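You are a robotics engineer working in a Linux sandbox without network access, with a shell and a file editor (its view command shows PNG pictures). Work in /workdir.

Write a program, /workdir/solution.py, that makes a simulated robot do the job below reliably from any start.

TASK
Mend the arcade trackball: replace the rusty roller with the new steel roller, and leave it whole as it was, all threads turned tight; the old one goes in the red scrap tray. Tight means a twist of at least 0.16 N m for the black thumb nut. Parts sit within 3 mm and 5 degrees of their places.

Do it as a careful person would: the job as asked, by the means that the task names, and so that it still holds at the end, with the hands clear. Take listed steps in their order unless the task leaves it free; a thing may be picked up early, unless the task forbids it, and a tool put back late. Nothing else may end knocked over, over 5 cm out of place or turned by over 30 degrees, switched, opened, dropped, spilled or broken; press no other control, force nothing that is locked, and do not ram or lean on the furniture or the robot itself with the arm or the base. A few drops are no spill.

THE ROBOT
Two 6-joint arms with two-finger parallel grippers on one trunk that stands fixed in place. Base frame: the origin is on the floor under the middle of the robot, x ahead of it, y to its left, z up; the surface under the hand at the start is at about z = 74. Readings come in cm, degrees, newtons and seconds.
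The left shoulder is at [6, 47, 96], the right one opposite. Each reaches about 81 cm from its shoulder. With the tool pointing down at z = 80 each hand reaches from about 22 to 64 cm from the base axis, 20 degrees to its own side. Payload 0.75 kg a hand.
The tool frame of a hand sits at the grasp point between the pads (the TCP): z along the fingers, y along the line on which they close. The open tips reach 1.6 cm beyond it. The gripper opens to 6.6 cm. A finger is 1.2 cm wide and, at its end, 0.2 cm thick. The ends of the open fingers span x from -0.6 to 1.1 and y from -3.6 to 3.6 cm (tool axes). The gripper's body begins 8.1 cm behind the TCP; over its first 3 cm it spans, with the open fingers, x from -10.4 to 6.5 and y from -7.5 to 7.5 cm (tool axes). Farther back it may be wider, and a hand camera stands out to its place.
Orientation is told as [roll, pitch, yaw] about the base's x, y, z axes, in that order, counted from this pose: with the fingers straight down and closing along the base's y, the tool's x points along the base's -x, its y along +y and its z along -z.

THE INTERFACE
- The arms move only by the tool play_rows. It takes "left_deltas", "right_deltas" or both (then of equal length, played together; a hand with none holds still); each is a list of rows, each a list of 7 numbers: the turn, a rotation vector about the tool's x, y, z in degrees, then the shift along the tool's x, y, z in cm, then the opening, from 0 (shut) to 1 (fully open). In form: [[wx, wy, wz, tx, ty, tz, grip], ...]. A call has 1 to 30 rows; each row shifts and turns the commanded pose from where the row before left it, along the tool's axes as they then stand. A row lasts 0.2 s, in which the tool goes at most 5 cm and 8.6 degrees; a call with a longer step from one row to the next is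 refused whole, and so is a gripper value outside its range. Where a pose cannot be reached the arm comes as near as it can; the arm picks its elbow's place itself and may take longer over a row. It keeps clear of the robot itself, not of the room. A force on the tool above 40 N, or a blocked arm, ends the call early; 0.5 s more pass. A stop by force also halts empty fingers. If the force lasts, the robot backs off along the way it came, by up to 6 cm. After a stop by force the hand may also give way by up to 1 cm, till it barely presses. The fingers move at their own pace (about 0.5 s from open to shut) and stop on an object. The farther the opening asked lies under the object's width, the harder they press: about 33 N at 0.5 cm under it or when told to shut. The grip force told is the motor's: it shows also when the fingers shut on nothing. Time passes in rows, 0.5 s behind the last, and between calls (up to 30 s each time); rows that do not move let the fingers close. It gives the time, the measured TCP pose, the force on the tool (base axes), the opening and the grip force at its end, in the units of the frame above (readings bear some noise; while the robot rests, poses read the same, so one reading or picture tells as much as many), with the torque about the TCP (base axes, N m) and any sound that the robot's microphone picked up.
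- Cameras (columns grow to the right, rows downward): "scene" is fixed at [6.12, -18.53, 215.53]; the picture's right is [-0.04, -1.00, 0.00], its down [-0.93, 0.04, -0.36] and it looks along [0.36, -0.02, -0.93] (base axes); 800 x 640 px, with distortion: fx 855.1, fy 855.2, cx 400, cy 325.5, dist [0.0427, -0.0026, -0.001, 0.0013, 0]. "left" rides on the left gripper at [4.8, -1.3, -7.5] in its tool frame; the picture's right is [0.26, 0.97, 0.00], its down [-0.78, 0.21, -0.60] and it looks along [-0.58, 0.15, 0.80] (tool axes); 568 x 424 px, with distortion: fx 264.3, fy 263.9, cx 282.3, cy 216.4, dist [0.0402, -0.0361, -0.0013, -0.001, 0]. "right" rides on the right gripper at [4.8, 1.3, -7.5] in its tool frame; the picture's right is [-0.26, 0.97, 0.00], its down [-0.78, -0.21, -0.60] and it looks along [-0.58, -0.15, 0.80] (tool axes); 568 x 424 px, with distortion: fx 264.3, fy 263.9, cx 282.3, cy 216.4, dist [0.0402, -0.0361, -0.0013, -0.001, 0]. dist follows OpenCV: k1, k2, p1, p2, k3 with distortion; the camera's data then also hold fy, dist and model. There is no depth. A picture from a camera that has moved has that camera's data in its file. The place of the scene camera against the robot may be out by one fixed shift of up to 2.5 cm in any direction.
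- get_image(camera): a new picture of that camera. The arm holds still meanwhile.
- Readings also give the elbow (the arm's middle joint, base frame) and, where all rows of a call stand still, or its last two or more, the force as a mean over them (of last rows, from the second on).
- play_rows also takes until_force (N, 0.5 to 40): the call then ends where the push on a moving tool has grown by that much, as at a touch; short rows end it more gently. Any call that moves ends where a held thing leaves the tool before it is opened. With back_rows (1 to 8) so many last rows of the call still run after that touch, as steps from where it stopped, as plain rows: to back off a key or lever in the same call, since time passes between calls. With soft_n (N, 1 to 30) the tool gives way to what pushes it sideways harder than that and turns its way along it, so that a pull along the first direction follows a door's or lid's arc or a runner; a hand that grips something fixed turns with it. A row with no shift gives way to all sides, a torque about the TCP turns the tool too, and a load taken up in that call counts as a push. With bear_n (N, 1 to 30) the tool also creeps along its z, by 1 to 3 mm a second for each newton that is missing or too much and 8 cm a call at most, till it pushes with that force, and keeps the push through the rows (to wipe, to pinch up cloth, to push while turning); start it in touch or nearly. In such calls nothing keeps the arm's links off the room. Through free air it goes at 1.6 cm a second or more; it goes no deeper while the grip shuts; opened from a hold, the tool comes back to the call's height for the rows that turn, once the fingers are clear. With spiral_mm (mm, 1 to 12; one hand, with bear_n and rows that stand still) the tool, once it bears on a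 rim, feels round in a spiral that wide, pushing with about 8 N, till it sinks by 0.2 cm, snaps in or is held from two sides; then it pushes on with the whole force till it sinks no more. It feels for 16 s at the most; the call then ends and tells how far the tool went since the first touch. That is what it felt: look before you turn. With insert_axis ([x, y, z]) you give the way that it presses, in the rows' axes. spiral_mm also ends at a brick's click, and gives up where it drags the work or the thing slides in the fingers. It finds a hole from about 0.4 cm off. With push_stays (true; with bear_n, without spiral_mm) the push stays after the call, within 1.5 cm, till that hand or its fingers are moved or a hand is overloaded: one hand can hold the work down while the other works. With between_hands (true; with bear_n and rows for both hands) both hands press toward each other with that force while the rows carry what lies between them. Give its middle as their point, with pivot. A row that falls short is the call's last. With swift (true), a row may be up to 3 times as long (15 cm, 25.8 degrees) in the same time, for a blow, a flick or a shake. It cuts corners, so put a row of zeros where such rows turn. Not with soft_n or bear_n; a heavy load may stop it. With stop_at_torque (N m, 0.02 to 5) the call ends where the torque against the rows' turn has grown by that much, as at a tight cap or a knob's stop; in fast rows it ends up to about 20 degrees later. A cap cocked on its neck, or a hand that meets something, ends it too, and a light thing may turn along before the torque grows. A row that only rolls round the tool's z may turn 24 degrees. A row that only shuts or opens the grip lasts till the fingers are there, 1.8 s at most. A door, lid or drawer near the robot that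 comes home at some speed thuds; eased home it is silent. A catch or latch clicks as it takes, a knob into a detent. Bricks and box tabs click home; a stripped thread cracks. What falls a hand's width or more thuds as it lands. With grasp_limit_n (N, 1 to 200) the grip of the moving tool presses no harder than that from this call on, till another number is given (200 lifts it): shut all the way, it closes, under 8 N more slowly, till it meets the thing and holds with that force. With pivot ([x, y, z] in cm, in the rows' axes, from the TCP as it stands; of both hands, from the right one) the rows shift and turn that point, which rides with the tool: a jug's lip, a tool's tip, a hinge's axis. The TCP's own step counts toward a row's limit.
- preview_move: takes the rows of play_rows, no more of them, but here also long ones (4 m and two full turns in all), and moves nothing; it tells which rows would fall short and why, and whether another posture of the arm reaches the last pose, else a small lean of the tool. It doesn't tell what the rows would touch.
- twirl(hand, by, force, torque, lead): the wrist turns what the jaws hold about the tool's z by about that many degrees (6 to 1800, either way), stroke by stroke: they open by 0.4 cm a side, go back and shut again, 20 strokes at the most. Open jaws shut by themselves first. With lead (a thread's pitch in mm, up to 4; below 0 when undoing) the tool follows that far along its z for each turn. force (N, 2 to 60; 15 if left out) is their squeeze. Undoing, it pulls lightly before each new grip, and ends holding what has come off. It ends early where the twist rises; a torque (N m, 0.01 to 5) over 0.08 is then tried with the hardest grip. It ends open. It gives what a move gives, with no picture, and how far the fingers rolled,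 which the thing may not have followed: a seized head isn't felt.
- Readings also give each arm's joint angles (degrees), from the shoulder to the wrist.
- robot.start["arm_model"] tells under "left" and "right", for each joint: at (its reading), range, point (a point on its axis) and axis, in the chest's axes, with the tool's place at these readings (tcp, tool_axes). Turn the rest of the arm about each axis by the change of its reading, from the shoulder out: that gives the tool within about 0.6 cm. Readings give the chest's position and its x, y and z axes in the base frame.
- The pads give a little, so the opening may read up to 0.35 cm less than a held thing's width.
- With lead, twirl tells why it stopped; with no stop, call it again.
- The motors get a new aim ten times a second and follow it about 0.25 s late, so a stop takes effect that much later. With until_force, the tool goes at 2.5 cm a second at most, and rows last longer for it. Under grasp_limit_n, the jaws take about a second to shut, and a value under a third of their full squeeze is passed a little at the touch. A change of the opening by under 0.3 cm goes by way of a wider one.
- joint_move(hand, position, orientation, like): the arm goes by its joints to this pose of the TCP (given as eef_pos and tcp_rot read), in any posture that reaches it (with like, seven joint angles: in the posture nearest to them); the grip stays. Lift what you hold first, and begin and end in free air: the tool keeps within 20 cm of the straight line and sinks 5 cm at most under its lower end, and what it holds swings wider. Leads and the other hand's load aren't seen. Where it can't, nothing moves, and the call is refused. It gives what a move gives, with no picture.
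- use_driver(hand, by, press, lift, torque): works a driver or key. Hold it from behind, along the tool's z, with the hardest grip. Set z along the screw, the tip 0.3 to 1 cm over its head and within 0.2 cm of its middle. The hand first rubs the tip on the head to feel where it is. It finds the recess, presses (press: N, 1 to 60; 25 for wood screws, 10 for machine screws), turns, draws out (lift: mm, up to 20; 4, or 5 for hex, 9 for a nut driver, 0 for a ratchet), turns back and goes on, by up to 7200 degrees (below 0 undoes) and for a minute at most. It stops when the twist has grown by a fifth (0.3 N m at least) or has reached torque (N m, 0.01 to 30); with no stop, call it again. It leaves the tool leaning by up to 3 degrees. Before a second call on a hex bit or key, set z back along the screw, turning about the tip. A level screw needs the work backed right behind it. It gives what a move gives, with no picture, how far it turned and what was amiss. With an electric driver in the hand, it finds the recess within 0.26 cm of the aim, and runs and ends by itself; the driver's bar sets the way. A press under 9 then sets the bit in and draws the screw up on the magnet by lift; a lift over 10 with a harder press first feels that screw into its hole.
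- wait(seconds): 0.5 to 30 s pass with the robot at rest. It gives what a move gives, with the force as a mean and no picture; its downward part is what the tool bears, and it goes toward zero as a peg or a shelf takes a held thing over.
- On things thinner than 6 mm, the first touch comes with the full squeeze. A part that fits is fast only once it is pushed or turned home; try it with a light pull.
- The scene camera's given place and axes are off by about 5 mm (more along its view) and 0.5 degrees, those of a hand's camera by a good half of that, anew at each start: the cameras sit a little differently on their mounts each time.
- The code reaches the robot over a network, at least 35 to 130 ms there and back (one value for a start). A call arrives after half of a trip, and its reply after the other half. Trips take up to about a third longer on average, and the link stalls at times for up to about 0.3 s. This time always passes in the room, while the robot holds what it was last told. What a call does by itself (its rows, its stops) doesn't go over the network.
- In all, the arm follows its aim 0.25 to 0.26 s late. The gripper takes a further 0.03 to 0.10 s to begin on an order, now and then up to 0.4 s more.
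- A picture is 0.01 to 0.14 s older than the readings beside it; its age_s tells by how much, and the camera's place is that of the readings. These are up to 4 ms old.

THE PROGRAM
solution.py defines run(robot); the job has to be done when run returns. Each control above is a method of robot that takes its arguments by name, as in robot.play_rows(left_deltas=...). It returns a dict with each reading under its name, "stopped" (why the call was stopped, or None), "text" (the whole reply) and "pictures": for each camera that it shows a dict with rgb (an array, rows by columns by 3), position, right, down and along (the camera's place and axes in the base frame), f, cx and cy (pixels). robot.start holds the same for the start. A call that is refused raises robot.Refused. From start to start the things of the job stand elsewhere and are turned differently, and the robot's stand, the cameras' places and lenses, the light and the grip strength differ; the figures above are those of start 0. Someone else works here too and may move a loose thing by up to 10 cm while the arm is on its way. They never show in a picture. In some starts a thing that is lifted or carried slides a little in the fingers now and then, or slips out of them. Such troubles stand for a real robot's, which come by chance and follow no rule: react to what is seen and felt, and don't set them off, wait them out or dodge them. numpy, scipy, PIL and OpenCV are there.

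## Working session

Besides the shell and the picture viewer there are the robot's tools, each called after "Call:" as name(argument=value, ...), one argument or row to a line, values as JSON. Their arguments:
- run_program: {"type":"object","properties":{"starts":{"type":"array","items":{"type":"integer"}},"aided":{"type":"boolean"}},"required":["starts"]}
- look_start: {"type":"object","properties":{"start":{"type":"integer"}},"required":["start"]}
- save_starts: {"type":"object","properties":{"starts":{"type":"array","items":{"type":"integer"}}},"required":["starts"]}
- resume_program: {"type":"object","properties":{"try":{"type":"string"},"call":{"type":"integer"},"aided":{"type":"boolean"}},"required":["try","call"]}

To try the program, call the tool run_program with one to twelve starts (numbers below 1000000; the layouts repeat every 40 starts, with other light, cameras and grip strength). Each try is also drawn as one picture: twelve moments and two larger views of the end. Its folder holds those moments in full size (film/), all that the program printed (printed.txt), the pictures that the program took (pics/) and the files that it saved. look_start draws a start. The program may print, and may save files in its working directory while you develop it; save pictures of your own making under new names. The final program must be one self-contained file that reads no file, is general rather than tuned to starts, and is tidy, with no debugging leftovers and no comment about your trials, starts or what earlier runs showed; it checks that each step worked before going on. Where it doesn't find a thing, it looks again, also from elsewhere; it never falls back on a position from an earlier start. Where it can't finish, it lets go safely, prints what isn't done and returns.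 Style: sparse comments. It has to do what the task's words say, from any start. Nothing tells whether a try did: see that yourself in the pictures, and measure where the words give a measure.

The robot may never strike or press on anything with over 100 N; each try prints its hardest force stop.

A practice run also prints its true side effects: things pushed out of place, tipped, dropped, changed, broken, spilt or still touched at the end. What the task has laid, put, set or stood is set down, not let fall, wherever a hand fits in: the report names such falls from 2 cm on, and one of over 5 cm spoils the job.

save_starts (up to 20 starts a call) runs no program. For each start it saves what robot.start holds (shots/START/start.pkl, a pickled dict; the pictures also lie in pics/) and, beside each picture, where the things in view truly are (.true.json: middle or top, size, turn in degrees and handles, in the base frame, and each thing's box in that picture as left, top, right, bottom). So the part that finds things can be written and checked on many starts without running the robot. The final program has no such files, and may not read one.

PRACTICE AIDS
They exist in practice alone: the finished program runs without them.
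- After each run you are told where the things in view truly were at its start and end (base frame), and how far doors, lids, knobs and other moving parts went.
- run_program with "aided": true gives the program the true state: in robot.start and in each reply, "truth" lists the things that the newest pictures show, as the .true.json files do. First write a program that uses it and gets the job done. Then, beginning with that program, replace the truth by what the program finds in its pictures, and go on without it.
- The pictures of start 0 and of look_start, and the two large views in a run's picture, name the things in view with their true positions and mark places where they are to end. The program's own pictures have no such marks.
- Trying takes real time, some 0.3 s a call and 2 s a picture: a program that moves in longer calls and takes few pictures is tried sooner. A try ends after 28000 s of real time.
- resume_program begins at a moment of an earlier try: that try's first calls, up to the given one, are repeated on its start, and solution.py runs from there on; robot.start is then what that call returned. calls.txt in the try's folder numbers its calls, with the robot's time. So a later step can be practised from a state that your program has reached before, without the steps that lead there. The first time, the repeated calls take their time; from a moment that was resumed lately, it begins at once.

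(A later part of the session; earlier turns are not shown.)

```bash
cd /workdir && cat src/b_parts.py && cat src/c_vision.py
```

```text
# ---------------------------------------------------------------- the hand and the things

FULL_OPENING = 6.6
PINCH = np.array([0.3, 0, 1.25])
# Corners of the finger on the tool's +y side, with y counted from its pad.
TIP_FRONT, TIP_BACK = np.array([0.872, 0.012, 1.629]), np.array([-0.079, 0.003, 1.61])
TIP_OUTER = np.array([0.872, 0.246, 1.629])
ROOT_BACK, ROOT_OUTER = np.array([-2.489, 0.672, -5.0]), np.array([1.918, 2.412, -3.5])
FINGER = np.array([TIP_FRONT, TIP_BACK, TIP_OUTER, ROOT_OUTER, (-3.1, 0.8, -6.5), (1.9, 0.5, -3.5),
                   (2, 4.5, -6), (-3.1, 4.5, -6.5)])
KNUCKLE = np.array([(x, y, z) for x, z in ((1.9, -3.4), (2.6, -3.9), (3.0, -4.8), (2.6, -7.5), (-1, -7.5))
                    for y in (0.45, 2.9)] + [(1.5, 4.5, -7.5)])
FINGER_EDGES = np.array([tip + (np.array(root) - tip) * share for share in (0, 0.1, 0.2, 0.3, 0.42, 0.6, 0.8, 1, 1.3)
                         for tip, root in ((TIP_FRONT, (2.4, 0.5, -3.5)), (TIP_BACK, (-2, 0.5, -3.5)),
                                           (TIP_OUTER, ROOT_OUTER), (TIP_BACK + Y * 0.23, (-2, 2.4, -3.5)))])
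HAND_BODY = np.array([*itertools.product((-3.3, 0, 3.3), np.linspace(-8, 8, 9), (-7.6, -11)),
                      *itertools.product((-11, -8.5, -6), (-3, 0, 3), (-9.5, -15)),
                      *itertools.product((5, 7), (-3, -1, 1, 3), (-6.6, -9.5))])
CAMERA_MOUNT = {'left': twist([-31.163, -23.965, 72.438, 4.82, -1.28, -7.46]),
                'right': twist([-25.679, -33.357, 100.808, 4.82, 1.28, -7.36])}


def hand_points(opening):
    finger = FINGER_EDGES + Y * opening / 2
    return np.vstack([finger, finger * [1, -1, 1], HAND_BODY])


def hand_axes(yaw, pitch=0.0):
    """Tool axes; a positive pitch swings the fingers out along `yaw`."""
    return turn(Z * yaw) @ turn(Y * -pitch) @ FINGERS_DOWN


def hand_at(point, R, local=PINCH):
    """The tool pose with axes R that has the tool's point `local` at `point`."""
    return frame(np.asarray(point, float) - R @ local, R)


def spins(axis, angles):
    return np.array([frame(R=turn(axis * angle)) for angle in angles])


def circle(radius, z, count=12):
    return [turn(Z * 360 * k / count) @ X * radius + Z * z for k in range(count)]


def border(xs, ys, z):
    corners = np.array([(xs[0], ys[0], z), (xs[1], ys[0], z), (xs[1], ys[1], z), (xs[0], ys[1], z)], float)
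    return np.linspace(corners, np.roll(corners, 1, axis=0), 5, endpoint=False).reshape(-1, 3)


class Thing:
    """Something on the bench, described in its own frame.

    resting: its pose on level ground; signs: colours expected at points, by which it is spotted;
    grasps: tool poses that hold it, each with a penalty; spins: turns that leave it the same.
    """
    pose = None
    resting = HOME
    yaws = (0,)
    spins = HOME[None]


class Board(Thing):
    name = 'work board'
    thickness = 0.8
    shapes = [box('blue', (-15, 15), (-40, 40), (-thickness, 0))]
    signs = [('blue', border((-14.3, 14.3), (-39.3, 39.3), 0)), ('not blue', border((-16, 16), (-41, 41), 0))]


class Tray(Thing):
    name = 'scrap tray'
    floor = 0.4
    shapes = [box('red', (-5, 5), (-6, 6), (0, 2.5), solid=False), *walls((-5, 5), (-6, 6), 2.5)]
    signs = [('red', border((-4.3, 4.3), (-5.3, 5.3), 2.3)), ('not red', border((-6, 6), (-7, 7), 1.5))]
    yaws = range(-90, 90, 10)


class Ring(Thing):
    name = 'ball rest'
    seat = flat((0, 0, 3.25))
    shapes = [post('dark', 0, 0, 2.05, (0, 0.8))]
    signs = [('dark', circle(1.78, 0.5)), ('not dark', circle(0.7, 0.4)), ('blue', circle(2.9, 0.4))]


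class Housing(Thing):
    name = 'housing'
    ball_seat, cover_seat, nut_seat = flat((0, 0, 4.8)), flat((0, 0, 6.5)), flat((5.6, 0, 7.2))
    roller_seats = flat((-2.5, -1.5, 2.3), -90), flat((1.5, 2.5, 2.3))
    shapes = [box('dark', (-5.5, 7.2), (-5.5, 5.5), (0.4, 3.8), solid=False), *walls((-5.5, 7.2), (-5.5, 5.5), 3.8),
              post('dark', 5.6, 0, 0.7, (0.4, 6.2)), post(None, 5.6, 0, 0.3, (6.2, 7.1)),
              *[post(None, x, y, 0.35, (0, 4.6)) for x in (-4.85, 6.55) for y in (-4.85, 4.85)]]


class Cover(Thing):
    name = 'cover'
    bars = [box('orange', (-0.95, 2.55), (3.75 * side, 4.65 * side), (0, 1.48)) for side in (-1, 1)]
    shapes = [box('cream', (-5.5, 7.2), (-5.5, 5.5), (-2.7, 0)), *bars]
    resting = flat((0, 0, 2.7))
    width, opening = 0.9, 2.4
    grasps = [(hand_at((0.8, y, 0.6), hand_axes(yaw, pitch)), 0)
              for y in (-4.2, 4.2) for yaw in (0, 180) for pitch in range(-30, 31, 2)]


class Ball(Thing):
    name = 'ball'
    shapes = [Shape('yellow', (0, 0, 0), [2.86] * 3, 'xyz')]
    resting = flat((0, 0, 2.86))
    width, opening = 5.6, FULL_OPENING
    grasps = [(hand_at((0, 0, 0), hand_axes(0, pitch), PINCH - Z * 0.3), 0) for pitch in range(0, 45, 2)]
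    spins = spins(Z, range(0, 360, 10))


class Nut(Thing):
    name = 'thumb nut'
    shapes = [post('dark', 0, 0, 1.27, (-0.7, 0.7))]
    resting = flat((0, 0, 0.7))
    width, opening = 2.45, 3.6
    grasps = [(hand_at((0, 0, 0), hand_axes(0, pitch)), 0) for pitch in range(0, 37, 2)]
    spins = Ball.spins


class Roller(Thing):
    """Its x axis points to the toothed wheel."""
    resting = frame((0, 0, 0.88), turn(Y * -5.2))
    yaws = range(0, 360, 8)
    width, opening = 1.3, 2.2
    grasps = [(hand_at((x, 0, 0), hand_axes(yaw, pitch), PINCH - Z * deeper), 8 * abs(x) + 10 * (0.2 - deeper))
              for x in (-1, -0.5, 0, 0.5, 1) for yaw in (0, 180) for pitch in range(-35, 36, 5) for deeper in (0, 0.2)]
    spins = spins(X, range(-36, 37, 3))

    def __init__(self, name, colour):
        self.name = name
        self.shapes = [shaft(colour, 0.7, (-2, 2)), shaft(None, 0.5, (-2.5, 2.5)), shaft('dark', 1.12, (2.83, 3.02))]
        self.signs = [*[(colour, [(x * side, 0, 1) for x in np.linspace(0, 1.8, 5)]) for side in (-1, 1)],
                      *[('dark', [(2.92, y * side, 1.2) for y in (0.55, 0.8)]) for side in (-1, 1)],
                      ('ground', [(x, y, 0.8) for x in (-1, 0, 1, 2, 3.8) for y in (-1.5, 1.5)] + [(4, 0, 0.8)])]


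TRACKBALL_SIGNS = [('yellow', circle(1.2, 7.2)), ('dark', [(5.6, 0, 7.6) + point for point in circle(0.6, 0)]),
                   ('orange', [(x, y, 7.6) for x in (-0.3, 0.8, 1.9) for y in (-4.2, 4.2)]),
                   ('cream', [(x, y, 6.5) for x in (-4.3, 5.8) for y in (-3.8, 3.8)])]


# ---------------------------------------------------------------- pictures

BOARD_TINT = (-0.42, -0.27)
# Soft colour classes of a = log(R/G), b = log(G/B) and v = log brightness against the board's.
COLOURS = {
    'blue': lambda a, b, v: ramp(-a - b, 0.3, 0.5),
    'yellow': lambda a, b, v: ramp(b - a, 0.4, 0.7),
    'orange': lambda a, b, v: ramp(np.minimum(a, b), 0.33, 0.45),
    'red': lambda a, b, v: ramp(a - b, 0.3, 0.55),
    'cream': lambda a, b, v: ramp(-abs(a - 0.02), -0.19, -0.1) * ramp(v, -0.8, -0.4) * ramp(-b, -0.6, -0.3),
    'wood': lambda a, b, v: ramp(a + b, 0.17, 0.27) * ramp(-a - b, -0.8, -0.6) * ramp(v, -0.9, -0.6),
    'ground': lambda *tones: COLOURS['blue'](*tones) + COLOURS['wood'](*tones),
    'steel': lambda a, b, v: ramp(a + b, -0.5, -0.25) * ramp(-a - b, -0.27, -0.1) * ramp(v, -0.9, -0.5),
    'dark': lambda a, b, v: np.maximum(0.1 - v, 0),
}


class View:
    """A picture with its lens; T is the camera's pose."""

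    def __init__(self, picture):
        self.lens = picture
        self.rgb = np.asarray(picture['rgb'])
        axes = np.c_[picture['right'], picture['down'], picture['along']]
        self.T = frame(picture['position'], turn(turn_of(axes)))
        self.blind = np.zeros(self.rgb.shape[:2], np.uint8)
        self.smooth = cv2.GaussianBlur(self.rgb.astype(np.float32), (0, 0), 0.7)
        log = np.log(self.smooth + 8)
        a, b, v = log[..., 0] - log[..., 1], log[..., 1] - log[..., 2], log.mean(2)
        board = (a < -0.2) & (a + b < -0.3) & (b < -0.05) & (self.rgb.max(2) > 50)
        usual = [np.median(c[board]) for c in (a, b, v)] if board.sum() > 500 else (-0.38, -0.22, 4.8)
        self.tones = a - usual[0] + BOARD_TINT[0], b - usual[1] + BOARD_TINT[1], v - usual[2]
        self.classes = {}

    def colour(self, name):
        if name not in self.classes:
            self.classes[name] = (1 - self.colour(name[4:]) if name.startswith('not ')
                                  else COLOURS[name](*self.tones).astype(np.float32))
        return self.classes[name]

    def project(self, points, camera=None):
        camera = self.T if camera is None else camera
        local = (np.asarray(points, float) - camera[:3, 3]) @ camera[:3, :3]
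        depth = np.maximum(local[..., 2], 0.05)
        x, y = local[..., 0] / depth, local[..., 1] / depth
        k1, k2, p1, p2 = self.lens.get('dist', np.zeros(5))[:4]
        u, v = np.clip(x, -1.5, 1.5), np.clip(y, -1.5, 1.5)
        r2 = np.minimum(x * x + y * y, 2.2)
        radial = 1 + r2 * (k1 + k2 * r2)
        x = x * radial + 2 * p1 * u * v + p2 * (r2 + 2 * u * u)
        y = y * radial + 2 * p2 * u * v + p1 * (r2 + 2 * v * v)
        f = self.lens['f']
        return np.stack([f * x + self.lens['cx'], self.lens.get('fy', f) * y + self.lens['cy']], -1)

    def at_height(self, pixel, z):
        f = self.lens['f']
        K = np.array([[f, 0, self.lens['cx']], [0, self.lens.get('fy', f), self.lens['cy']], [0, 0, 1]])
        dist = np.array(self.lens.get('dist', np.zeros(5)), float)
        ray = self.T[:3, :3] @ np.r_[cv2.undistortPoints(np.array([[pixel]], float), K, dist).ravel(), 1]
        return self.T[:3, 3] + ray * (z - self.T[2, 3]) / ray[2]

    def pixels_per_cm(self, point):
        return self.lens['f'] / np.maximum((point - self.T[:3, 3]) @ self.T[:3, 2], 1)

    def shows(self, pixels):
        return sample(1 - self.blind, pixels) > 0

    def bare_around(self, points):
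        """How far around each point the picture shows nothing but board or table."""
        bare = cv2.morphologyEx((self.colour('ground') > 0.5).astype(np.uint8), cv2.MORPH_CLOSE, np.ones((3, 3)))
        distance = cv2.distanceTransform(bare * (1 - self.blind), cv2.DIST_L2, 3)
        return sample(distance, self.project(points)) / self.pixels_per_cm(points)

    def blobs(self, colour, least=6):
        """Centre and area of each patch of a colour, largest first."""
        _, _, stats, centres = cv2.connectedComponentsWithStats((self.colour(colour) > 0.5).astype(np.uint8))
        order = 1 + np.argsort(-stats[1:, 4])
        return [(centres[i], stats[i, 4]) for i in order if stats[i, 4] >= least]

    def outline(self, shapes, T, others=(), spacing=4.0):
        """Visible silhouette points of a part (in its frame), their picture normals and colours."""
        eye = apply(inv(T), self.T[:3, 3])
        points, normals, colours = [], [], []
        for shape in shapes:
            if shape.colour is None:
                continue
            corners = shape.vertices(eye)
            pixels = self.project(apply(T, corners))
            hull = cv2.convexHull(pixels.astype(np.float32), returnPoints=False).ravel()
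            after = np.roll(hull, -1)
            sides = pixels[after] - pixels[hull]
            length = np.maximum(norm(sides, axis=1), 1e-6)
            run = np.r_[0, np.cumsum(np.minimum(length, 60 * spacing))]
            at = np.interp(np.arange(spacing / 2, run[-1], spacing), run, np.arange(len(run)))
            side = np.minimum(at.astype(int), len(hull) - 1)
            share = (at - side)[:, None]
            points.append(corners[hull[side]] * (1 - share) + corners[after[side]] * share)
            normals.append((sides[:, ::-1] * [1, -1] / length[:, None])[side])
            colours += [shape.colour] * len(side)
        points, normals = np.vstack(points), np.vstack(normals)
        keep = self.sees(apply(T, points), [(shapes, T), *[body for body in others if body[0] is not shapes]])
        return points[keep], normals[keep], np.array(colours)[keep]

    def sees(self, points, bodies):
        keep = self.shows(self.project(points))
        rays = points - self.T[:3, 3]
        lengths = norm(rays, axis=1)
        for shapes, T in bodies:
            eye, local = apply(inv(T), self.T[:3, 3]), apply(inv(T), points)
            for shape in shapes:
                sight = T[:3, :3] @ (shape.centre - eye)
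                near = keep & (sight @ sight - (rays @ sight / lengths) ** 2 < shape.half @ shape.half)
                if shape.solid and near.any():
                    keep[near] = ~shape.hides(eye, local[near])
        return keep

    def edges(self, shapes, T, reach, others=()):
        """Matches the outline to colour edges: points, pixels found, normals and how many were sought."""
        points, normals, colours = self.outline(shapes, T, others)
        steps = np.arange(-reach - 2.5, reach + 2.6, 0.5)
        pixels = self.project(apply(T, points))
        lines = pixels[:, None] + normals[:, None] * steps[:, None]
        inside = np.zeros(lines.shape[:2])
        for colour in set(colours):
            inside[colours == colour] = sample(self.colour(colour), lines[colours == colour])
        rgb = sample(self.smooth, lines)
        slope = norm(rgb[:, 3:-7] - rgb[:, 7:-3], axis=2)
        gate = ramp(inside[:, :-10] - inside[:, 10:], 0.05, 0.35) * self.shows(lines[:, 5:-5])
        steps = steps[5:-5]
        peak = (slope[:, 1:-1] >= slope[:, :-2]) & (slope[:, 1:-1] > slope[:, 2:]) & (slope[:, 1:-1] > 8)
        merit = peak * (np.sqrt(slope) * gate * np.exp(-0.5 * (steps / reach) ** 2))[:, 1:-1]
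        rows, best = np.arange(len(points)), merit.argmax(1)
        before, top, behind = (slope[rows, best + k] for k in range(3))
        offset = steps[best + 1] + 0.25 * (before - behind) / np.minimum(before - 2 * top + behind, -1e-6)
        found = merit[rows, best] > 1
        return points[found], (pixels + normals * offset[:, None])[found], normals[found], len(points)


def sample(image, pixels):
    """Values of an image at an array of pixels; zero outside it."""
    count = pixels.size // 2
    grid = np.zeros((count // 256 + 1, 256, 2), np.float32)
    grid.reshape(-1, 2)[:count] = np.clip(pixels.reshape(-1, 2), -9, 9000)
    values = cv2.remap(image, grid, None, cv2.INTER_LINEAR).reshape(-1, *image.shape[2:])
    return values[:count].reshape(pixels.shape[:-1] + image.shape[2:])


def fit_part(views, shapes, guess, sigma, reaches=(8, 5, 3, 2), others=()):
    """Refines a part's pose on its edges. Gives the pose and the share of its outline that fits."""
    def residuals(x):
        T = guess @ twist(x)
        return np.concatenate([((view.project(apply(T, points)) - pixels) * normals).sum(1)
                               for view, (points, pixels, normals, _) in zip(views, matches)])

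    x = np.zeros(6)
    for reach in reaches:
        matches = [view.edges(shapes, guess @ twist(x), reach, others) for view in views]
        x = robust_fit(residuals, x, np.array(sigma, float), reach / 2)
    sought = sum(match[3] for match in matches)
    return guess @ twist(x), (np.abs(residuals(x)) < 1.2).sum() / max(sought, 12)


def colour_at(views, colour, points, others=()):
    """How much of a colour points have, as the mean over the views that see them."""
    total, count = np.full(len(points), 0.003), np.full(len(points), 0.01)
    for view in views:
        seen = view.sees(points, others)
        total[seen] += np.clip(sample(view.colour(colour), view.project(points[seen])), 0, 1)
        count += seen
    return total / count


def search(views, signs, centre, reach, level, yaws, others=(), step=0.3):
    """Scores flat poses near a centre by the colours at a thing's signs. Gives the best few, best first."""
    margin = int(max(norm(np.array(points)[:, :2], axis=1).max() for _, points in signs) / step) + 1
    size = 2 * int(reach / step) + 1
    ticks = (np.arange(size + 2 * margin) - size // 2 - margin) * step
    grid = np.stack(np.broadcast_arrays(centre[0] + ticks[:, None], centre[1] + ticks, 0), -1)
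    grid[..., 2] = level(grid)
    layers = {(colour, z): colour_at(views, colour, grid.reshape(-1, 3) + Z * z, others).reshape(grid.shape[:2])
              for colour, z in {(colour, points[0][2]) for colour, points in signs}}
    scores = np.ones((len(yaws), size, size))
    for (score, yaw), (colour, points) in itertools.product(zip(scores, yaws), signs):
        cells = np.rint(apply(flat((0, 0, 0), yaw), points)[:, :2] / step).astype(int) + margin
        score *= sum(layers[colour, points[0][2]][i:i + size, j:j + size] for i, j in cells) / len(cells)
    found, apart = [], int(2.5 / step)
    for _ in range(3):
        k, i, j = np.unravel_index(scores.argmax(), scores.shape)
        alike = np.abs(wrap(np.array(yaws) - yaws[k])) < 90
        around = alike, slice(max(i - apart, 0), i + apart), slice(max(j - apart, 0), j + apart)
        peak = np.argwhere(scores[around] >= 0.9 * scores[k, i, j])
        yaw = yaws[k] + wrap(np.array(yaws)[alike][peak[:, 0]] - yaws[k]).mean()
        point = grid[peak[:, 1] + around[1].start + margin, peak[:, 2] + around[2].start + margin].mean(0)
        found.append((scores[k, i, j], flat(point, yaw)))
        scores[around] = 0
    return found
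```

```bash
cd /workdir && cat src/d_arm.py && cat src/e_bench.py
```

```text
# ---------------------------------------------------------------- arms

JOINTS = [0, 1, 3, 4, 5, 6]
SLACK = np.array([0.08, 1.2, 0.22, 0, 0, 0])
# Spread of the unknowns between readings and truth: joint zeros, the arm's foot, the tool.
ERROR_SPREAD = np.array([1, 1, 1, 3, 3, 3, 0.3, 0.3, 2, 3, 3, 3, 0.25, 0.25, 0.25, 0.07, 0.07, 0.12])


class Arm:
    """One arm, calibrated by its own camera and driven with its joints' friction made up for."""

    def __init__(self, robot, side):
        self.robot, self.side = robot, side
        model, start = robot.start['arm_model'][side], robot.start
        chest = frame(start['chest position'], turn(turn_of(np.array(start['chest axes']).T)))
        self.axes = np.array([unit(chest[:3, :3] @ model['axis'][j]) for j in JOINTS])
        self.points = apply(chest, np.array(model['point'])[JOINTS])
        self.zero, self.limits = np.array(model['at'])[JOINTS], np.array(model['range'])[JOINTS]
        self.tool = chest @ frame(model['tcp'], turn(turn_of(np.array(model['tool_axes']).T)))
        shoulder, elbow, wrist = self.points[[1, 2, 4]]
        self.span = norm(elbow - shoulder) + norm(wrist - elbow)
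        self.hand_length = norm(self.tool[:3, 3] - wrist)
        self.base, self.errors, self.mount = HOME, np.zeros(len(ERROR_SPREAD)), CAMERA_MOUNT[side]
        self.opening, self.load, self.hold = FULL_OPENING, None, None
        self.take(start)
        self.aim, self.goal, self.play = self.q, self.q, np.zeros(6)

    def chain(self, q):
        """Tool pose and Jacobian in the base frame."""
        T, axes, points = HOME, [], []
        for axis, point, angle in zip(self.axes, self.points, q - self.zero):
            axes.append(T[:3, :3] @ axis)
            points.append(apply(T, point))
            R = turn(axis * angle)
            T = T @ frame(point - R @ point, R)
        T = T @ self.tool
        return T, np.r_[np.transpose(axes), np.radians(np.cross(axes, T[:3, 3] - points)).T]

    def solve(self, goal, q, damping=1e-5):
        for _ in range(12):
            T, J = self.chain(q)
            step = np.linalg.solve(J.T @ J + damping * np.eye(6), J.T @ gap(goal, T))
            q = q + step * min(1, 15 / max(np.abs(step).max(), 1e-9))
            if np.abs(step).max() < 0.005:
                break
        return q

    def pose_of(self, q, errors=None):
        errors = self.errors if errors is None else errors
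        return twist(errors[6:12]) @ self.base @ self.chain(q + errors[:6])[0] @ twist(errors[12:])

    def joints_for(self, pose, q):
        goal = inv(twist(self.errors[6:12]) @ self.base) @ pose @ inv(twist(self.errors[12:]))
        return self.solve(goal, q + self.errors[:6]) - self.errors[:6]

    @property
    def pose(self):
        return self.pose_of(self.q)

    @property
    def shoulder(self):
        return apply(twist(self.errors[6:12]) @ self.base, self.points[1])

    def bearing(self, point):
        return heading(point - self.shoulder)

    def wrist(self, pose):
        return pose[..., :3, 3] - pose[..., :3, 2] * self.hand_length

    def spare_reach(self, pose):
        return self.span - norm(self.wrist(pose) - self.shoulder, axis=-1)

    def attitude(self, pose):
        """The tool's lean (a rotation vector) and its roll away from the arm's plane."""
        lean = swing(-Z, pose[:3, 2])
        return lean, wrap(heading(-turn(-lean) @ pose[:3, 0]) - self.bearing(self.wrist(pose)))

    def strain(self, poses):
        """How awkward each of an array of tool poses is; infinite if it is out of reach."""
        spare = self.spare_reach(poses)
        lean = np.degrees(np.arccos(np.clip(-poses[..., 2, 2], -1, 1)))
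        roll = np.abs(wrap(heading(-poses[..., :3, 0]) - self.bearing(self.wrist(poses))))
        strain = lean + lean ** 2 / 50 + roll / 40 + 25 * np.maximum(2.2 - spare, 0)
        return np.where((spare > 1) & (spare < self.span - 24) & (roll < 160), strain, np.inf)

    def take(self, reply):
        side = self.side
        R = Rotation.from_euler('xyz', reply[side + '_tcp_rot'], degrees=True).as_matrix() @ FINGERS_DOWN
        q = np.array(reply[side + '_joint angles'], float)[JOINTS]
        T, J = self.chain(q)
        trust = np.array([1, 1, 1, 50, 50, 50])
        miss = gap(frame(reply[side + '_eef_pos'], R), T)
        self.q = q + np.linalg.solve(J.T * trust @ J + 0.3 * np.eye(6), J.T @ (trust * miss))
        self.width, self.reply = reply[side + '_width'], reply

    def slack(self, q):
        """Half the range over which each joint's aim can move while friction holds the joint."""
        slack = SLACK.copy()
        slack[1] *= np.interp(norm((self.wrist(self.chain(q)[0]) - self.points[1])[:2]), (20, 60), (0.6, 1))
        return slack

    def drive(self, path, rest=1, touching=False, **options):
        """Takes the joints through a list of angles. Tells whether the arm got to the end."""
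        aimed, rows = self.chain(self.aim)[0], []
        grip = float(np.clip(self.opening / FULL_OPENING, 0, 1))
        if not np.all(np.abs(np.diff([self.goal, *path], axis=0)) < 30):
            raise Stuck(f'the {self.side} arm has no smooth way to its goal')
        for goal in path:
            slack = self.slack(goal)
            play = np.clip(self.play + 12 * (goal - self.goal), -slack, slack)
            self.aim, self.goal, self.play = self.aim + goal - self.goal + play - self.play, goal, play
            step = inv(aimed) @ self.chain(self.aim)[0]
            aimed, spin, shift = aimed @ step, turn_of(step[:3, :3]), step[:3, 3]
            parts = int(max(norm(spin) / 8.5, norm(shift) / 4.9)) + 1
            rows += [[*(spin / parts).tolist(), *(turn(-spin * k / parts) @ shift / parts).tolist(), grip]
                     for k in range(parts)]
        rows += [[0.0] * 6 + [grip]] * rest
        for first in range(0, len(rows), 30):
            self.take(self.robot.play_rows(**{self.side + '_deltas': rows[first:first + 30]}, **options))
            if self.reply['stopped'] or 'out of reach' in self.reply['text']:
                self.aim, self.goal, self.play = self.q, self.q, np.zeros(6)
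                return False
        if not touching:
            slack = self.slack(self.goal)
            self.play = np.clip(self.play + 3 * (self.q - self.goal) * (np.abs(self.play) < slack), -slack, slack)
            self.goal = self.q
        return True

    def fine_joints_for(self, pose, q):
        """Like joints_for, but the sticky shoulder stays and the hand tips a little about its jaws instead."""
        def miss(q):
            off = inv(pose) @ self.pose_of(q)
            return np.r_[turn_of(off[:3, :3]) * [0.04, 0.015, 0.04], apply(off, PINCH) - PINCH]

        free = np.delete(np.eye(6), 1, axis=0)
        for _ in range(3):
            now = miss(q)
            J = np.transpose([miss(q + e) - now for e in free * 0.01]) / 0.01
            q = q - np.linalg.lstsq(J, now, rcond=None)[0] @ free
        return q

    def follow(self, poses, fine=False, **options):
        path = [self.goal]
        for pose in poses:
            path.append((self.fine_joints_for if fine else self.joints_for)(pose, path[-1]))
        return self.drive(path[1:], **options)

    def line(self, start, goal, pace=2.5):
        """Poses on the way to a goal, turning the wrist the way round that its joint allows."""
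        (lean0, roll0), (lean1, roll1) = self.attitude(start), self.attitude(goal)
        yaw0 = self.bearing(self.wrist(start)) + roll0
        yaw1 = yaw0 + roll1 - roll0 + wrap(self.bearing(self.wrist(goal)) - self.bearing(self.wrist(start)))
        way = goal[:3, 3] - start[:3, 3]
        count = int(max(norm(way) / pace, np.hypot(yaw1 - yaw0, norm(lean1 - lean0)) / 7)) + 1
        poses = []
        for share in np.arange(1, count + 1) / count:
            R = turn(lean0 + (lean1 - lean0) * share) @ hand_axes(yaw0 + (yaw1 - yaw0) * share)
            pose = frame(start[:3, 3] + way * share, R)
            inward = unit((self.shoulder - self.wrist(pose)) * [1, 1, 0])
            poses.append(frame(inward * max(0.0, 0.5 - self.spare_reach(pose))) @ pose)
        return poses

    def move(self, *goals, pace=2.5, **options):
        poses = [self.pose_of(self.goal)]
        for goal in goals:
            poses += self.line(poses[-1], goal, pace)
        return self.follow(poses[1:], **options)

    def settle(self, goal, within=0.06, tries=8):
        """Creeps to a nearby goal in free air."""
        for _ in range(tries):
            if norm((apply(goal, PINCH) - apply(self.pose, PINCH)) * [1, 1, 0.4]) < within \
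                    and norm(gap(goal, self.pose)[:3]) < 1.2 + 4 * within:
                return True
            q = self.joints_for(goal, self.q)
            if abs(q - self.q)[1] < 0.9:
                q = self.q + 0.7 * (self.fine_joints_for(goal, self.q) - self.q)
            # The controller ignores tiny steps unless a wiggle of the wrist goes with them.
            self.drive([q + [0, 0, 0, 0, 0, 1.5], q])
        return False

    def go(self, goal, within=0.06, pace=2.5):
        self.move(goal, pace=pace)
        return self.settle(goal, within)

    def grip(self, opening, **options):
        self.opening = opening
        self.drive([], rest=3, touching=True, **options)
        return self.width

    def look(self):
        self.drive([], rest=2, touching=True)
        view = View(self.robot.get_image(camera=self.side)['pictures'][self.side])
        view.q, view.width = self.q, self.width
        return self.place_camera(view)

    def place_camera(self, view):
        view.T = self.pose_of(view.q) @ self.mount
        view.blind[:] = 0
        for corners, side in itertools.product((FINGER, KNUCKLE), (-1, 1)):
            pixels = view.project((corners + Y * view.width / 2) * [1, side, 1], self.mount)
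            cv2.fillConvexPoly(view.blind, cv2.convexHull(np.clip(pixels, -9999, 9999).astype(np.int32)), 1)
        view.blind = cv2.dilate(view.blind, np.ones((7, 7), np.uint8))
        return view

    def viewpoint(self, point, distance, yaw, pitch=0.0):
        """A pose from which the camera has a point just ahead of the fingertips, leaning if it must."""
        local = self.mount[:3, 3] + unit(np.array([2.2, 0, 1.6]) - self.mount[:3, 3]) * distance
        outward = np.cross(unit((point - self.shoulder) * [1, 1, 0]), Z)
        for lean in range(0, 60, 2):
            pose = hand_at(point, turn(outward * lean) @ hand_axes(yaw, pitch), local)
            if self.spare_reach(pose) > 1.5:
                break
        return pose

    def fit_mount(self, views):
        """Finds how the camera sits on the hand from the outline of the open fingers."""
        nominal, view = CAMERA_MOUNT[self.side], views[0]
        light = np.mean([np.log(np.minimum(v.smooth.max(2), 150) + 25) for v in views], axis=0)
        points, ahead, sides = [], [], []
        for side in (-1, 1):
            for a, b, shares in ((ROOT_BACK, TIP_BACK, np.linspace(0.15, 0.95, 24)),
                                 (TIP_BACK, TIP_FRONT, np.linspace(0.25, 0.75, 6)),
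                                 (TIP_OUTER, ROOT_OUTER, np.linspace(0.06, 0.6, 16))):
                for share in shares:
                    points.append((a + (b - a) * share + Y * view.width / 2) * [1, side, 1])
                    ahead.append(points[-1] + (b - a) * [0.01, 0.01 * side, 0.01])
                    sides.append([side, -side])
        x = np.zeros(6)
        for reach in (24, 16, 10, 6, 4, 3):
            pixels = view.project(points, nominal @ twist(x))
            along = view.project(ahead, nominal @ twist(x)) - pixels
            normals = along[:, ::-1] * sides / norm(along, axis=1)[:, None]
            steps = np.arange(-reach - 1, reach + 1.1, 0.25)
            profile = sample(light, pixels[:, None] + normals[:, None] * steps[:, None])
            found = pixels + normals * steps[4:-4][(profile[:, 8:] - profile[:, :-8]).argmax(1)][:, None]
            x = robust_fit(lambda x: 2 * ((view.project(points, nominal @ twist(x)) - found) * normals).sum(1),
                           x, np.array([0.3, 0.3, 0.3, 0.25, 0.25, 0.4]), reach / 1.5)
        self.mount = nominal @ twist(x)

    def fit_to_marks(self, marks):
        """Fits the arm's errors to (view, point, pixel) sightings."""
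        def residuals(errors):
            return np.concatenate([view.project(point, self.pose_of(view.q, errors) @ self.mount) - pixel
                                   for view, point, pixel in marks]) * 4

        for scale in (400, 60, 16):
            self.errors = robust_fit(residuals, self.errors, ERROR_SPREAD * max(1, scale / 16), scale)

    def fit_to_edges(self, views, things, board):
        """Fits the arm's errors and the board's place to the edges seen. Gives the share of them that fits."""
        def bodies(x):
            return [(thing.shapes, thing.pose) for thing in things] + [(board.shapes, board.pose @ flat((*x[-2:], 0), x[-3]))]

        def residuals(x):
            cameras, poses = [self.pose_of(view.q, x[:-3]) @ self.mount for view in views], bodies(x)
            return np.concatenate([((views[v].project(apply(poses[b][1], points), cameras[v]) - pixels) * normals).sum(1)
                                   for v, b, (points, pixels, normals, _) in matches])

        x = np.r_[self.errors, 0, 0, 0]
        for reach in (10, 7, 5, 3, 2):
            matches = [(v, b, self.place_camera(view).edges(shapes, T, reach, bodies(x)))
                       for v, view in enumerate(views) for b, (shapes, T) in enumerate(bodies(x))]
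            x = robust_fit(residuals, x, np.r_[ERROR_SPREAD / 2, 0.5, 0.5, 0.5], reach / 2, steps=2)
            self.errors = x[:-3]
        share = (np.abs(residuals(x)) < 1.5).sum() / max(sum(match[2][3] for match in matches), 1)
        board.pose = bodies(x)[-1][1]
        for view in views:
            self.place_camera(view)
        return share


# ---------------------------------------------------------------- the bench

CLUTTER_HEIGHT = 2.2
TOO_AWKWARD = 130


class Bench:
    """Knows where things are, and moves them about without touching others."""

    def __init__(self, robot):
        self.robot = robot
        self.right, self.left = self.arms = Arm(robot, 'right'), Arm(robot, 'left')
        self.board, self.tray, self.ring, self.housing = Board(), Tray(), Ring(), Housing()
        self.cover, self.ball, self.nut = Cover(), Ball(), Nut()
        self.old, self.new = Roller('rusty roller', 'orange'), Roller('new roller', 'steel')
        self.things = [self.tray, self.ring, self.housing, self.cover, self.ball, self.nut, self.old, self.new]
        self.maps, self.working, self.scene_camera = [], None, None

    def bodies(self, *without):
        return [(thing.shapes, thing.pose) for thing in self.things if thing.pose is not None and thing not in without]

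    def ground(self, points):
        inside = (np.abs(apply(inv(self.board.pose), points)[..., :2]) < self.board.shapes[0].half[:2]).all(-1)
        return np.where(inside, 0, -self.board.thickness)

    # ---- getting to know the place

    def scene(self):
        view = View(self.robot.get_image(camera='scene')['pictures']['scene'])
        if self.scene_camera is not None:
            view.T = self.scene_camera
        return view

    def survey(self):
        for arm in self.arms:
            self.park(arm)
        view = self.scene()
        score, pose = search(view, TRACKBALL_SIGNS, (45, 0), 45, lambda _: 74.8, range(0, 360, 6), step=0.4)[0]
        whole = self.housing, self.cover, self.ball, self.nut
        for thing, seat in zip(whole, (HOME, Housing.cover_seat, Housing.ball_seat, Housing.nut_seat)):
            thing.pose = seat
        cover, share = fit_part([view], Cover.shapes, pose @ Housing.cover_seat, (0.01, 0.01, 4, 1, 1, 0.01), (5, 3, 2))
        pose = cover @ inv(Housing.cover_seat)
        self.scene_camera = view.T = inv(pose) @ view.T
        self.board.pose = search(view, Board.signs, (0, 0), 30, lambda _: 0, range(-90, 90), step=0.5)[0][1]
        self.board.pose, bshare = fit_part([view], Board.shapes, self.board.pose, (0.01, 0.01, 2, 1, 1, 0.01), others=self.bodies())
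        print('scene', score, share, gap(pose, HOME), bshare, gap(self.board.pose, HOME))
        for arm in self.arms:
            arm.base = inv(pose)
        self.calibrate(self.right, whole, [((3, -14, 0), 27, 50, 0), ((8, -24, 0), 27, -20, -15), ((-8, -12, 0), 26, -20, -10)])
        self.calibrate(self.left, whole, [((5, 14, 0), 25, -40, 0), ((3, 28, 0), 27, 20, -15), ((-8, 12, 0), 24, 20, -10)])

    def calibrate(self, arm, whole, surroundings):
        """Looks at the closed trackball from many sides to learn how the arm's readings are off."""
        top, mirror = np.array([0, 0, 6.8]), 1 if arm is self.right else -1
        stations = [(top, distance, roll * mirror, pitch) for distance, roll, pitch in
                    ((24, -20, 0), (20, 45, 0), (19, -75, 0), (16, -130, 0), (16, -20, 15), (16, 120, -5))]
        views, marks = [], []
        for point, distance, roll, pitch in stations + surroundings:
            view = self.look_at(arm, np.array(point, float), distance, roll, pitch)
            views.append(view)
            arm.fit_mount(views)
            if len(views) <= 3:
                marks += self.sight_trackball(arm.place_camera(view), top)
                arm.fit_to_marks(marks)
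            if len(views) == 3:
                arm.fit_to_edges(views, whole, self.board)
        share = arm.fit_to_edges(views, whole, self.board)
        print(arm.side, share, arm.errors, gap(self.board.pose, HOME))
        self.maps += views

    def sight_trackball(self, view, top):
        expected, scale = view.project(top), view.pixels_per_cm(top)
        area = np.pi * (2.3 * scale) ** 2
        balls = [c for c, a in view.blobs('yellow') if 0.3 * area < a < 2.5 * area and norm(c - expected) < 130]
        marks = [(view, top, pixel) for pixel in balls[:1]]
        for bar in Cover.bars * len(marks):
            point = apply(self.cover.pose, bar.centre)
            near = view.project(point) + balls[0] - expected
            marks += [(view, point, c) for c, _ in view.blobs('orange', area / 10) if norm(c - near) < 2.5 * scale][:1]
        return marks

    # ---- moving about

    def room(self, points, *without):
        """Distance of points from the nearest known thing."""
        flat_points = points.reshape(-1, 3)
        room = np.full(len(flat_points), 9.0)
        for shapes, T in self.bodies(*without):
            local = apply(inv(T), flat_points)
            near = np.flatnonzero((np.abs(local) < 12).all(1))
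            for shape in shapes:
                if shape.solid:
                    room[near] = np.minimum(room[near], shape.distance(local[near]))
        return room.reshape(points.shape[:-1])

    def carried_points(self, arm):
        points = [hand_points(max(arm.width, arm.opening))]
        if arm.load:
            points += [apply(arm.hold, shape.surface()) for shape in arm.load.shapes]
        return np.vstack(points)

    def is_free(self, arm, poses, margin=1.2):
        points = apply_each(poses, self.carried_points(arm))
        return min(self.room(points, arm.load).min(), points[..., 2].min() - CLUTTER_HEIGHT) > margin

    def park(self, arm):
        goal = frame(arm.shoulder + arm.base[:3, :3] @ [20, -0.15 * arm.points[1][1], 7], arm.base[:3, :3] @ hand_axes(0))
        if arm is self.working:
            self.travel(arm, goal)
        else:
            arm.move(goal)
        self.working = None

    def travel(self, arm, goal):
        """Goes up just high enough to pass over everything, across, and down to the goal."""
        if self.working not in (None, arm):
            self.park(self.working)
        self.working, start = arm, arm.pose
        for level in np.arange(min(start[2, 3], goal[2, 3]), 30, 0.7):
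            up, over = (raised(pose, max(level - pose[2, 3], 0)) for pose in (start, goal))
            if self.is_free(arm, [up, *arm.line(up, over, 1.0)]):
                break
        return arm.move(up, over, goal, pace=1.5 if arm.load else 2.5)

    def look_at(self, arm, point, distance=16, roll=0, pitch=0):
        for farther in range(20):
            pose = arm.viewpoint(point, distance + farther, arm.bearing(point) + roll, pitch)
            if self.is_free(arm, pose, 1.5):
                break
        self.travel(arm, pose)
        return arm.look()

    # ---- choosing how to hold things

    def clutter_room(self, points, thing):
        """Distance of points from unknown low things; a point is clear if a picture shows bare ground behind it."""
        return np.full(points.shape[:-1], 9.0)

    def costs(self, arm, thing, tools):
        costs = arm.strain(tools)
        possible = np.isfinite(costs)
        points = apply_each(tools[possible], hand_points(thing.opening))
        room = np.minimum(self.room(points, thing), points[..., 2] - self.ground(points) + 0.2)
        room = np.minimum(room, self.clutter_room(points, thing))
        costs[possible] += 150 * np.maximum(0.35 - room.min(-1, initial=9), 0)
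        return costs

    def stance(self, arm, thing, pose, hold):
        """The best tool pose that has a thing, held in this way, at a pose."""
        tools = pose @ thing.spins @ inv(hold)
        costs = self.costs(arm, thing, tools)
        if costs.min() > TOO_AWKWARD:
            raise Stuck(f'the {arm.side} hand cannot get at the {thing.name} there')
        return tools[costs.argmin()]

    def plan(self, arm, thing, *poses):
        """The cost of the hold that best suits all these poses, and that hold."""
        grasps, total = (np.array(column, float) for column in zip(*thing.grasps))
        for pose in poses:
            costs = self.costs(arm, thing, pose @ thing.spins[:, None] @ grasps).min(0)
            total += np.where(costs < TOO_AWKWARD - 10, costs, np.inf)
        return total.min(), inv(grasps[total.argmin()])
```

```bash
cd /workdir && cat dev/mk.py dev/dbg.py dev/t1.py dev/m12.py dev/m14.py dev/o.py
```

```text
import sys, glob, pickle, base64
main = sys.argv[1]
s = ''.join(open(f).read() for f in sorted(glob.glob('src/[a-z]_*.py'))) + open('dev/dbg.py').read() + open('dev/t1.py').read()
if len(sys.argv) > 2:
    L = pickle.load(open(sorted(glob.glob(f'runs/{sys.argv[2]}*/log.pkl'), key=len)[0], 'rb'))
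    st = dict(arms=L['arms'], model=L['start']['arm_model'], extra=L.get('extra'))
    s += f"\nimport base64\nSTATE = pickle.loads(base64.b64decode({base64.b64encode(pickle.dumps(st))!r}))\n"
    s += '''
def resume(robot):
    robot.start.setdefault('arm_model', STATE['model'])
    arms = Arm(robot, 'right'), Arm(robot, 'left')
    for a in arms:
        for k, v in STATE['arms'][a.side].items(): setattr(a, k, v)
        a.opening = 0 if robot.start[a.side + '_grasp_force'] > 3 else a.width
    return arms
'''
open('solution.py', 'w').write(s + open(f'dev/{main}.py').read())


# ---- dev only
import pickle
np.set_printoptions(precision=2, suppress=True, linewidth=200)
LOG = []
TAG = ['']
TRUTH = {}
def note_truth(r):
    for t in r.get('truth') or []:
        if 'centre' in t: TRUTH[t['name']] = t
class Spy:
    def __init__(self, robot):
        self.r = robot; self.start = robot.start; self.Refused = robot.Refused; self.n = 0; note_truth(robot.start)
    def __getattr__(self, name):
        def call(**k):
            out = getattr(self.r, name)(**k); self.n += 1; note_truth(out); NCALL[0] = self.n
            odd = [l for l in out['text'].split('\n') if not l.startswith(('time', 'left_', 'right_', 'chest', 'taken')) and 'joints allow' not in l and 'stops so far' not in l]
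            if odd: print('  !', self.n, odd)
            return out
        return call
NCALL = [0]
_vinit = View.__init__
def _init(self, picture):
    _vinit(self, picture); LOG.append((TAG[0], NCALL[0], self, dict(TRUTH)))
View.__init__ = _init
def dump(arms=()):
    out = []
    for tag, n, v, truth in LOG:
        out.append(dict(tag=tag, n=n, lens={k: x for k, x in v.lens.items() if k != 'rgb'}, png=cv2.imencode('.png', v.rgb)[1], T=v.T, q=getattr(v, 'q', None), width=getattr(v, 'width', None), blind=cv2.imencode('.png', v.blind)[1], truth=truth, notes=getattr(v, 'notes', None), side=getattr(v, 'side', None), hand=getattr(v, 'hand', None)))
    pickle.dump(dict(views=out, arms={a.side: dict(base=a.base, errors=a.errors, mount=a.mount) for a in arms}, start={k: v for k, v in arms[0].robot.start.items() if k != 'pictures'}), open('log.pkl', 'wb'))

def tr(*names):
    return ' | '.join(f"{' '.join(n.split()[::len(n.split())-1 or 1])} {t['centre']} y{t['yaw']} t{t['tilt']}" for n, t in TRUTH.items() if any(k in n for k in names))

NAMES = {'scrap tray': 'red scrap tray', 'housing': 'arcade trackball housing', 'cover': 'cream trackball cover', 'ball': 'large yellow ball', 'thumb nut': 'black thumb nut', 'rusty roller': 'rusty roller', 'new roller': 'new steel roller'}
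def true_pose(name, truth=None):
    truth = TRUTH if truth is None else truth
    if name == 'ball rest': return flat((9, -18.4, 0))
    if NAMES.get(name) not in truth or 'blue work board' not in truth: return None
    b = truth['blue work board']['centre']; O = np.array([b[0] - 7.5, b[1], 74.8])
    t = truth[NAMES[name]]; c = t['centre'] - O
    if 'roller' in name:
        tilt = 0 if c[2] > 1.4 else 5.2
        return flat(c, t['yaw']) @ frame(R=turn(Y * -tilt)) @ frame(X * -.3)
    if name == 'scrap tray': return flat(c * [1, 1, 0], t['yaw'] + 90)
    if name == 'housing': return flat(c * [1, 1, 0], t['yaw'] + 90) @ frame(X * -.85)
    if name == 'cover': return flat(c, t['yaw'] + 90) @ frame((-.85, 0, .61))
    return flat(c)
_place = Arm.place_camera
def _pc(self, view):
    view.side, view.hand = self.side, self.pose_of(view.q)
    return _place(self, view)
Arm.place_camera = _pc
def show(arm, tag, goal=None):
    r = arm.reply
    print(NCALL[0], tag, 'miss', None if goal is None else gap(goal, arm.pose), 'lead', arm.aim - arm.q, 'w', arm.width, 'F', r[arm.side + '_contact_force'], r[arm.side + '_wrist_torque'])
def run(robot):
    robot = Spy(robot)
    B = Bench(robot)
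    try:
        B.survey()
        for t in (B.ring, B.tray, B.new): t.pose = true_pose(t.name)
        TAG[0] = 'new'
        plans = [B.plan(a, B.new, B.new.pose) for a in B.arms]
        print([p[0] for p in plans])
        k = int(np.argmin([p[0] for p in plans])); A, hold = B.arms[k], plans[k][1]
        for roll in (-60, 60): B.look_at(A, B.new.pose[:3, 3], 16, roll)
        tool = B.stance(A, B.new, B.new.pose, hold)
        print(A.attitude(tool), gap(inv(hold), HOME))
        A.opening = B.new.opening
        B.travel(A, tool @ frame(Z * -3)); A.look()
        A.go(tool @ frame(Z * -1.6)); A.look(); A.go(tool, .1, pace=.4); show(A, 'at', tool)
        print(A.grip(0))
        A.load, A.hold = B.new, hold
        TAG[0] = 'held'
        A.move(raised(tool, 3), pace=.6); A.look(); print(tr('new'))
        B.park(A); A.look(); TAG[0] = 'scene'; B.scene()
    finally:
        dump(B.arms)
def run(robot):
    robot = Spy(robot)
    A, left = resume(robot)
    P = Housing.nut_seat[:3, 3].copy(); b = A.bearing(P)
    for lean in range(0, 30):
        at = lambda a=0, dz=0: hand_at(P + Z * dz, hand_axes(b + a, lean))
        if A.spare_reach(at(0, 1)) > 2.2: break
    print('lean', lean)
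    A.opening = 3.6
    A.move(raised(A.pose, 3), at(0, 5)); A.go(at(0, 1.5)); A.go(at(0, .1), pace=.4)
    def sh(tag):
        r = A.reply
        print(NCALL[0], tag, P - apply(A.pose, PINCH), 'yaw %.1f' % (heading(A.pose[:3, 1]) - 90 - b), 'lead6 %.2f' % (A.aim - A.q)[5], A.width, r['right_grasp_force'], r['right_contact_force'], r['right_wrist_torque'], 'tz %.2f' % (A.pose[:3, 2] @ r['right_wrist_torque']), [TRUTH[k]['yaw'] for k in ('black thumb nut', 'cream trackball cover')])
    def arc(a0, a1, step=7, **k): A.follow([at(a, .1) for a in np.linspace(a0, a1, int(abs(a1 - a0) / step) + 2)[1:]], fine=True, **k)
    A.look()
    arc(0, -25); A.grip(0, grasp_limit_n=200)
    arc(-25, 25, touching=True)
    for k in range(5):
        out = []
        A.grip(0)
        for a in np.arange(25, -24, -2.5):
            arc(a, a - 2.5, touching=True)
            r = A.reply
            out.append('%d/%d:%.2f,%.1f' % (TRUTH['black thumb nut']['yaw'], TRUTH['cream trackball cover']['yaw'] + 90, -A.pose[:3, 2] @ r['right_wrist_torque'], (A.aim - A.q)[5]))
        print(*out); sh('end')
        A.grip(3.6); arc(-25, 25); arc(25, 25)
import glob, pickle, sys, time
for _f in sorted(glob.glob('/workdir/src/[a-z]_*.py')): exec(compile(open(_f).read(), _f, 'exec'))
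np.set_printoptions(precision=2, suppress=True, linewidth=200)
def load(run, which=None):
    L = pickle.load(open(sorted(glob.glob(f'/workdir/runs/{run}*/log.pkl'), key=len)[0], 'rb'))
    views = []
    for i, d in enumerate(L['views']):
        if which is not None and not (which(i, d) if callable(which) else i in which): continue
        v = View(dict(d['lens'], rgb=cv2.imdecode(d['png'], 1)))
        v.T, v.q, v.width, v.truth, v.n, v.tag, v.i, v.notes = d['T'], d['q'], d['width'], d['truth'], d['n'], d['tag'], i, d.get('notes')
        v.run = run; v.blind = cv2.imdecode(d['blind'], 0); v.hand = d.get('hand'); v.side = d.get('side')
        views.append(v)
    load.L = L
    return views
def ortho(v, origin, u, w, ur, wr, s=60, T=np.eye(4), grid=True):
    """picture of the plane origin + a*u + b*w; a to the right, b up"""
    a, b = np.meshgrid(np.arange(ur[0], ur[1], 1 / s), np.arange(wr[1], wr[0], -1 / s))
    px = v.project(apply(T, np.array(origin, float) + a[..., None] * u + b[..., None] * w)).astype(np.float32)
    im = cv2.remap(v.rgb, px, None, cv2.INTER_CUBIC)
    im = (255 * (im / 255) ** .6).astype(np.uint8)[..., ::-1].copy()
    if grid:
        for k in range(int(np.ceil(ur[0])), int(ur[1]) + 1):
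            for m in range(int(np.ceil(wr[0])), int(wr[1]) + 1):
                cv2.drawMarker(im, (int((k - ur[0]) * s), int((wr[1] - m) * s)), (0, 255, 0), 0, 5)
            cv2.putText(im, str(k), (int((k - ur[0]) * s) - 5, 12), 0, .4, (255, 0, 255))
        for m in range(int(np.ceil(wr[0])), int(wr[1]) + 1): cv2.putText(im, str(m), (2, int((wr[1] - m) * s) + 4), 0, .4, (255, 0, 255))
    return im
def tile(ims, cols, name='m'):
    h, w = max(i.shape[0] for i in ims), max(i.shape[1] for i in ims)
    out = np.zeros(((len(ims) + cols - 1) // cols * h, cols * w, 3), np.uint8)
    for k, i in enumerate(ims): out[k // cols * h:k // cols * h + i.shape[0], k % cols * w:k % cols * w + i.shape[1]] = i
    cv2.imwrite(f'/workdir/pics/{name}.png', out)
def big(v, s=1.5, gamma=.7):
    im = cv2.resize((255 * (v.rgb / 255) ** gamma).astype(np.uint8)[..., ::-1], None, fx=s, fy=s, interpolation=cv2.INTER_CUBIC)
    cv2.putText(im, f'{getattr(v, "i", "")} n{getattr(v, "n", "")} {getattr(v, "tag", "")}', (3, 14), 0, .5, (255, 0, 255))
    return im
def dots(im, px, s, col=(0, 255, 0), r=1):
    for p in np.clip(np.reshape(px, (-1, 2)), -999, 9999): cv2.circle(im, tuple((((p + .5) * s - .5) * 8).astype(int).tolist()), int(r * 8), col, -1, cv2.LINE_AA, 3)
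    return im
def tri(*obs):
    A, b = np.zeros((3, 3)), np.zeros(3)
    for v, px in obs:
        o = v.T[:3, 3]; d = unit(v.at_height(px, -50) - o); M = np.eye(3) - np.outer(d, d); A += M; b += M @ o
    return np.linalg.solve(A, b)
exec('NAMES =' + open('/workdir/dev/dbg.py').read().split('NAMES =')[1].split('_place =')[0])
def crop(v, p, half=70, s=2.5, px=(), gamma=.8):
    im = big(v, s, gamma)
    for q, col in px: dots(im, q, s, col)
    c = np.clip(v.project(p), half, np.array(v.rgb.shape[1::-1]) - half)
    x, y = ((c - half) * s).astype(int); im = im[y:y + int(2 * half * s), x:x + int(2 * half * s)].copy()
    cv2.putText(im, f'{getattr(v, "run", "")} {v.i}', (3, 14), 0, .5, (255, 0, 255))
    return im
```

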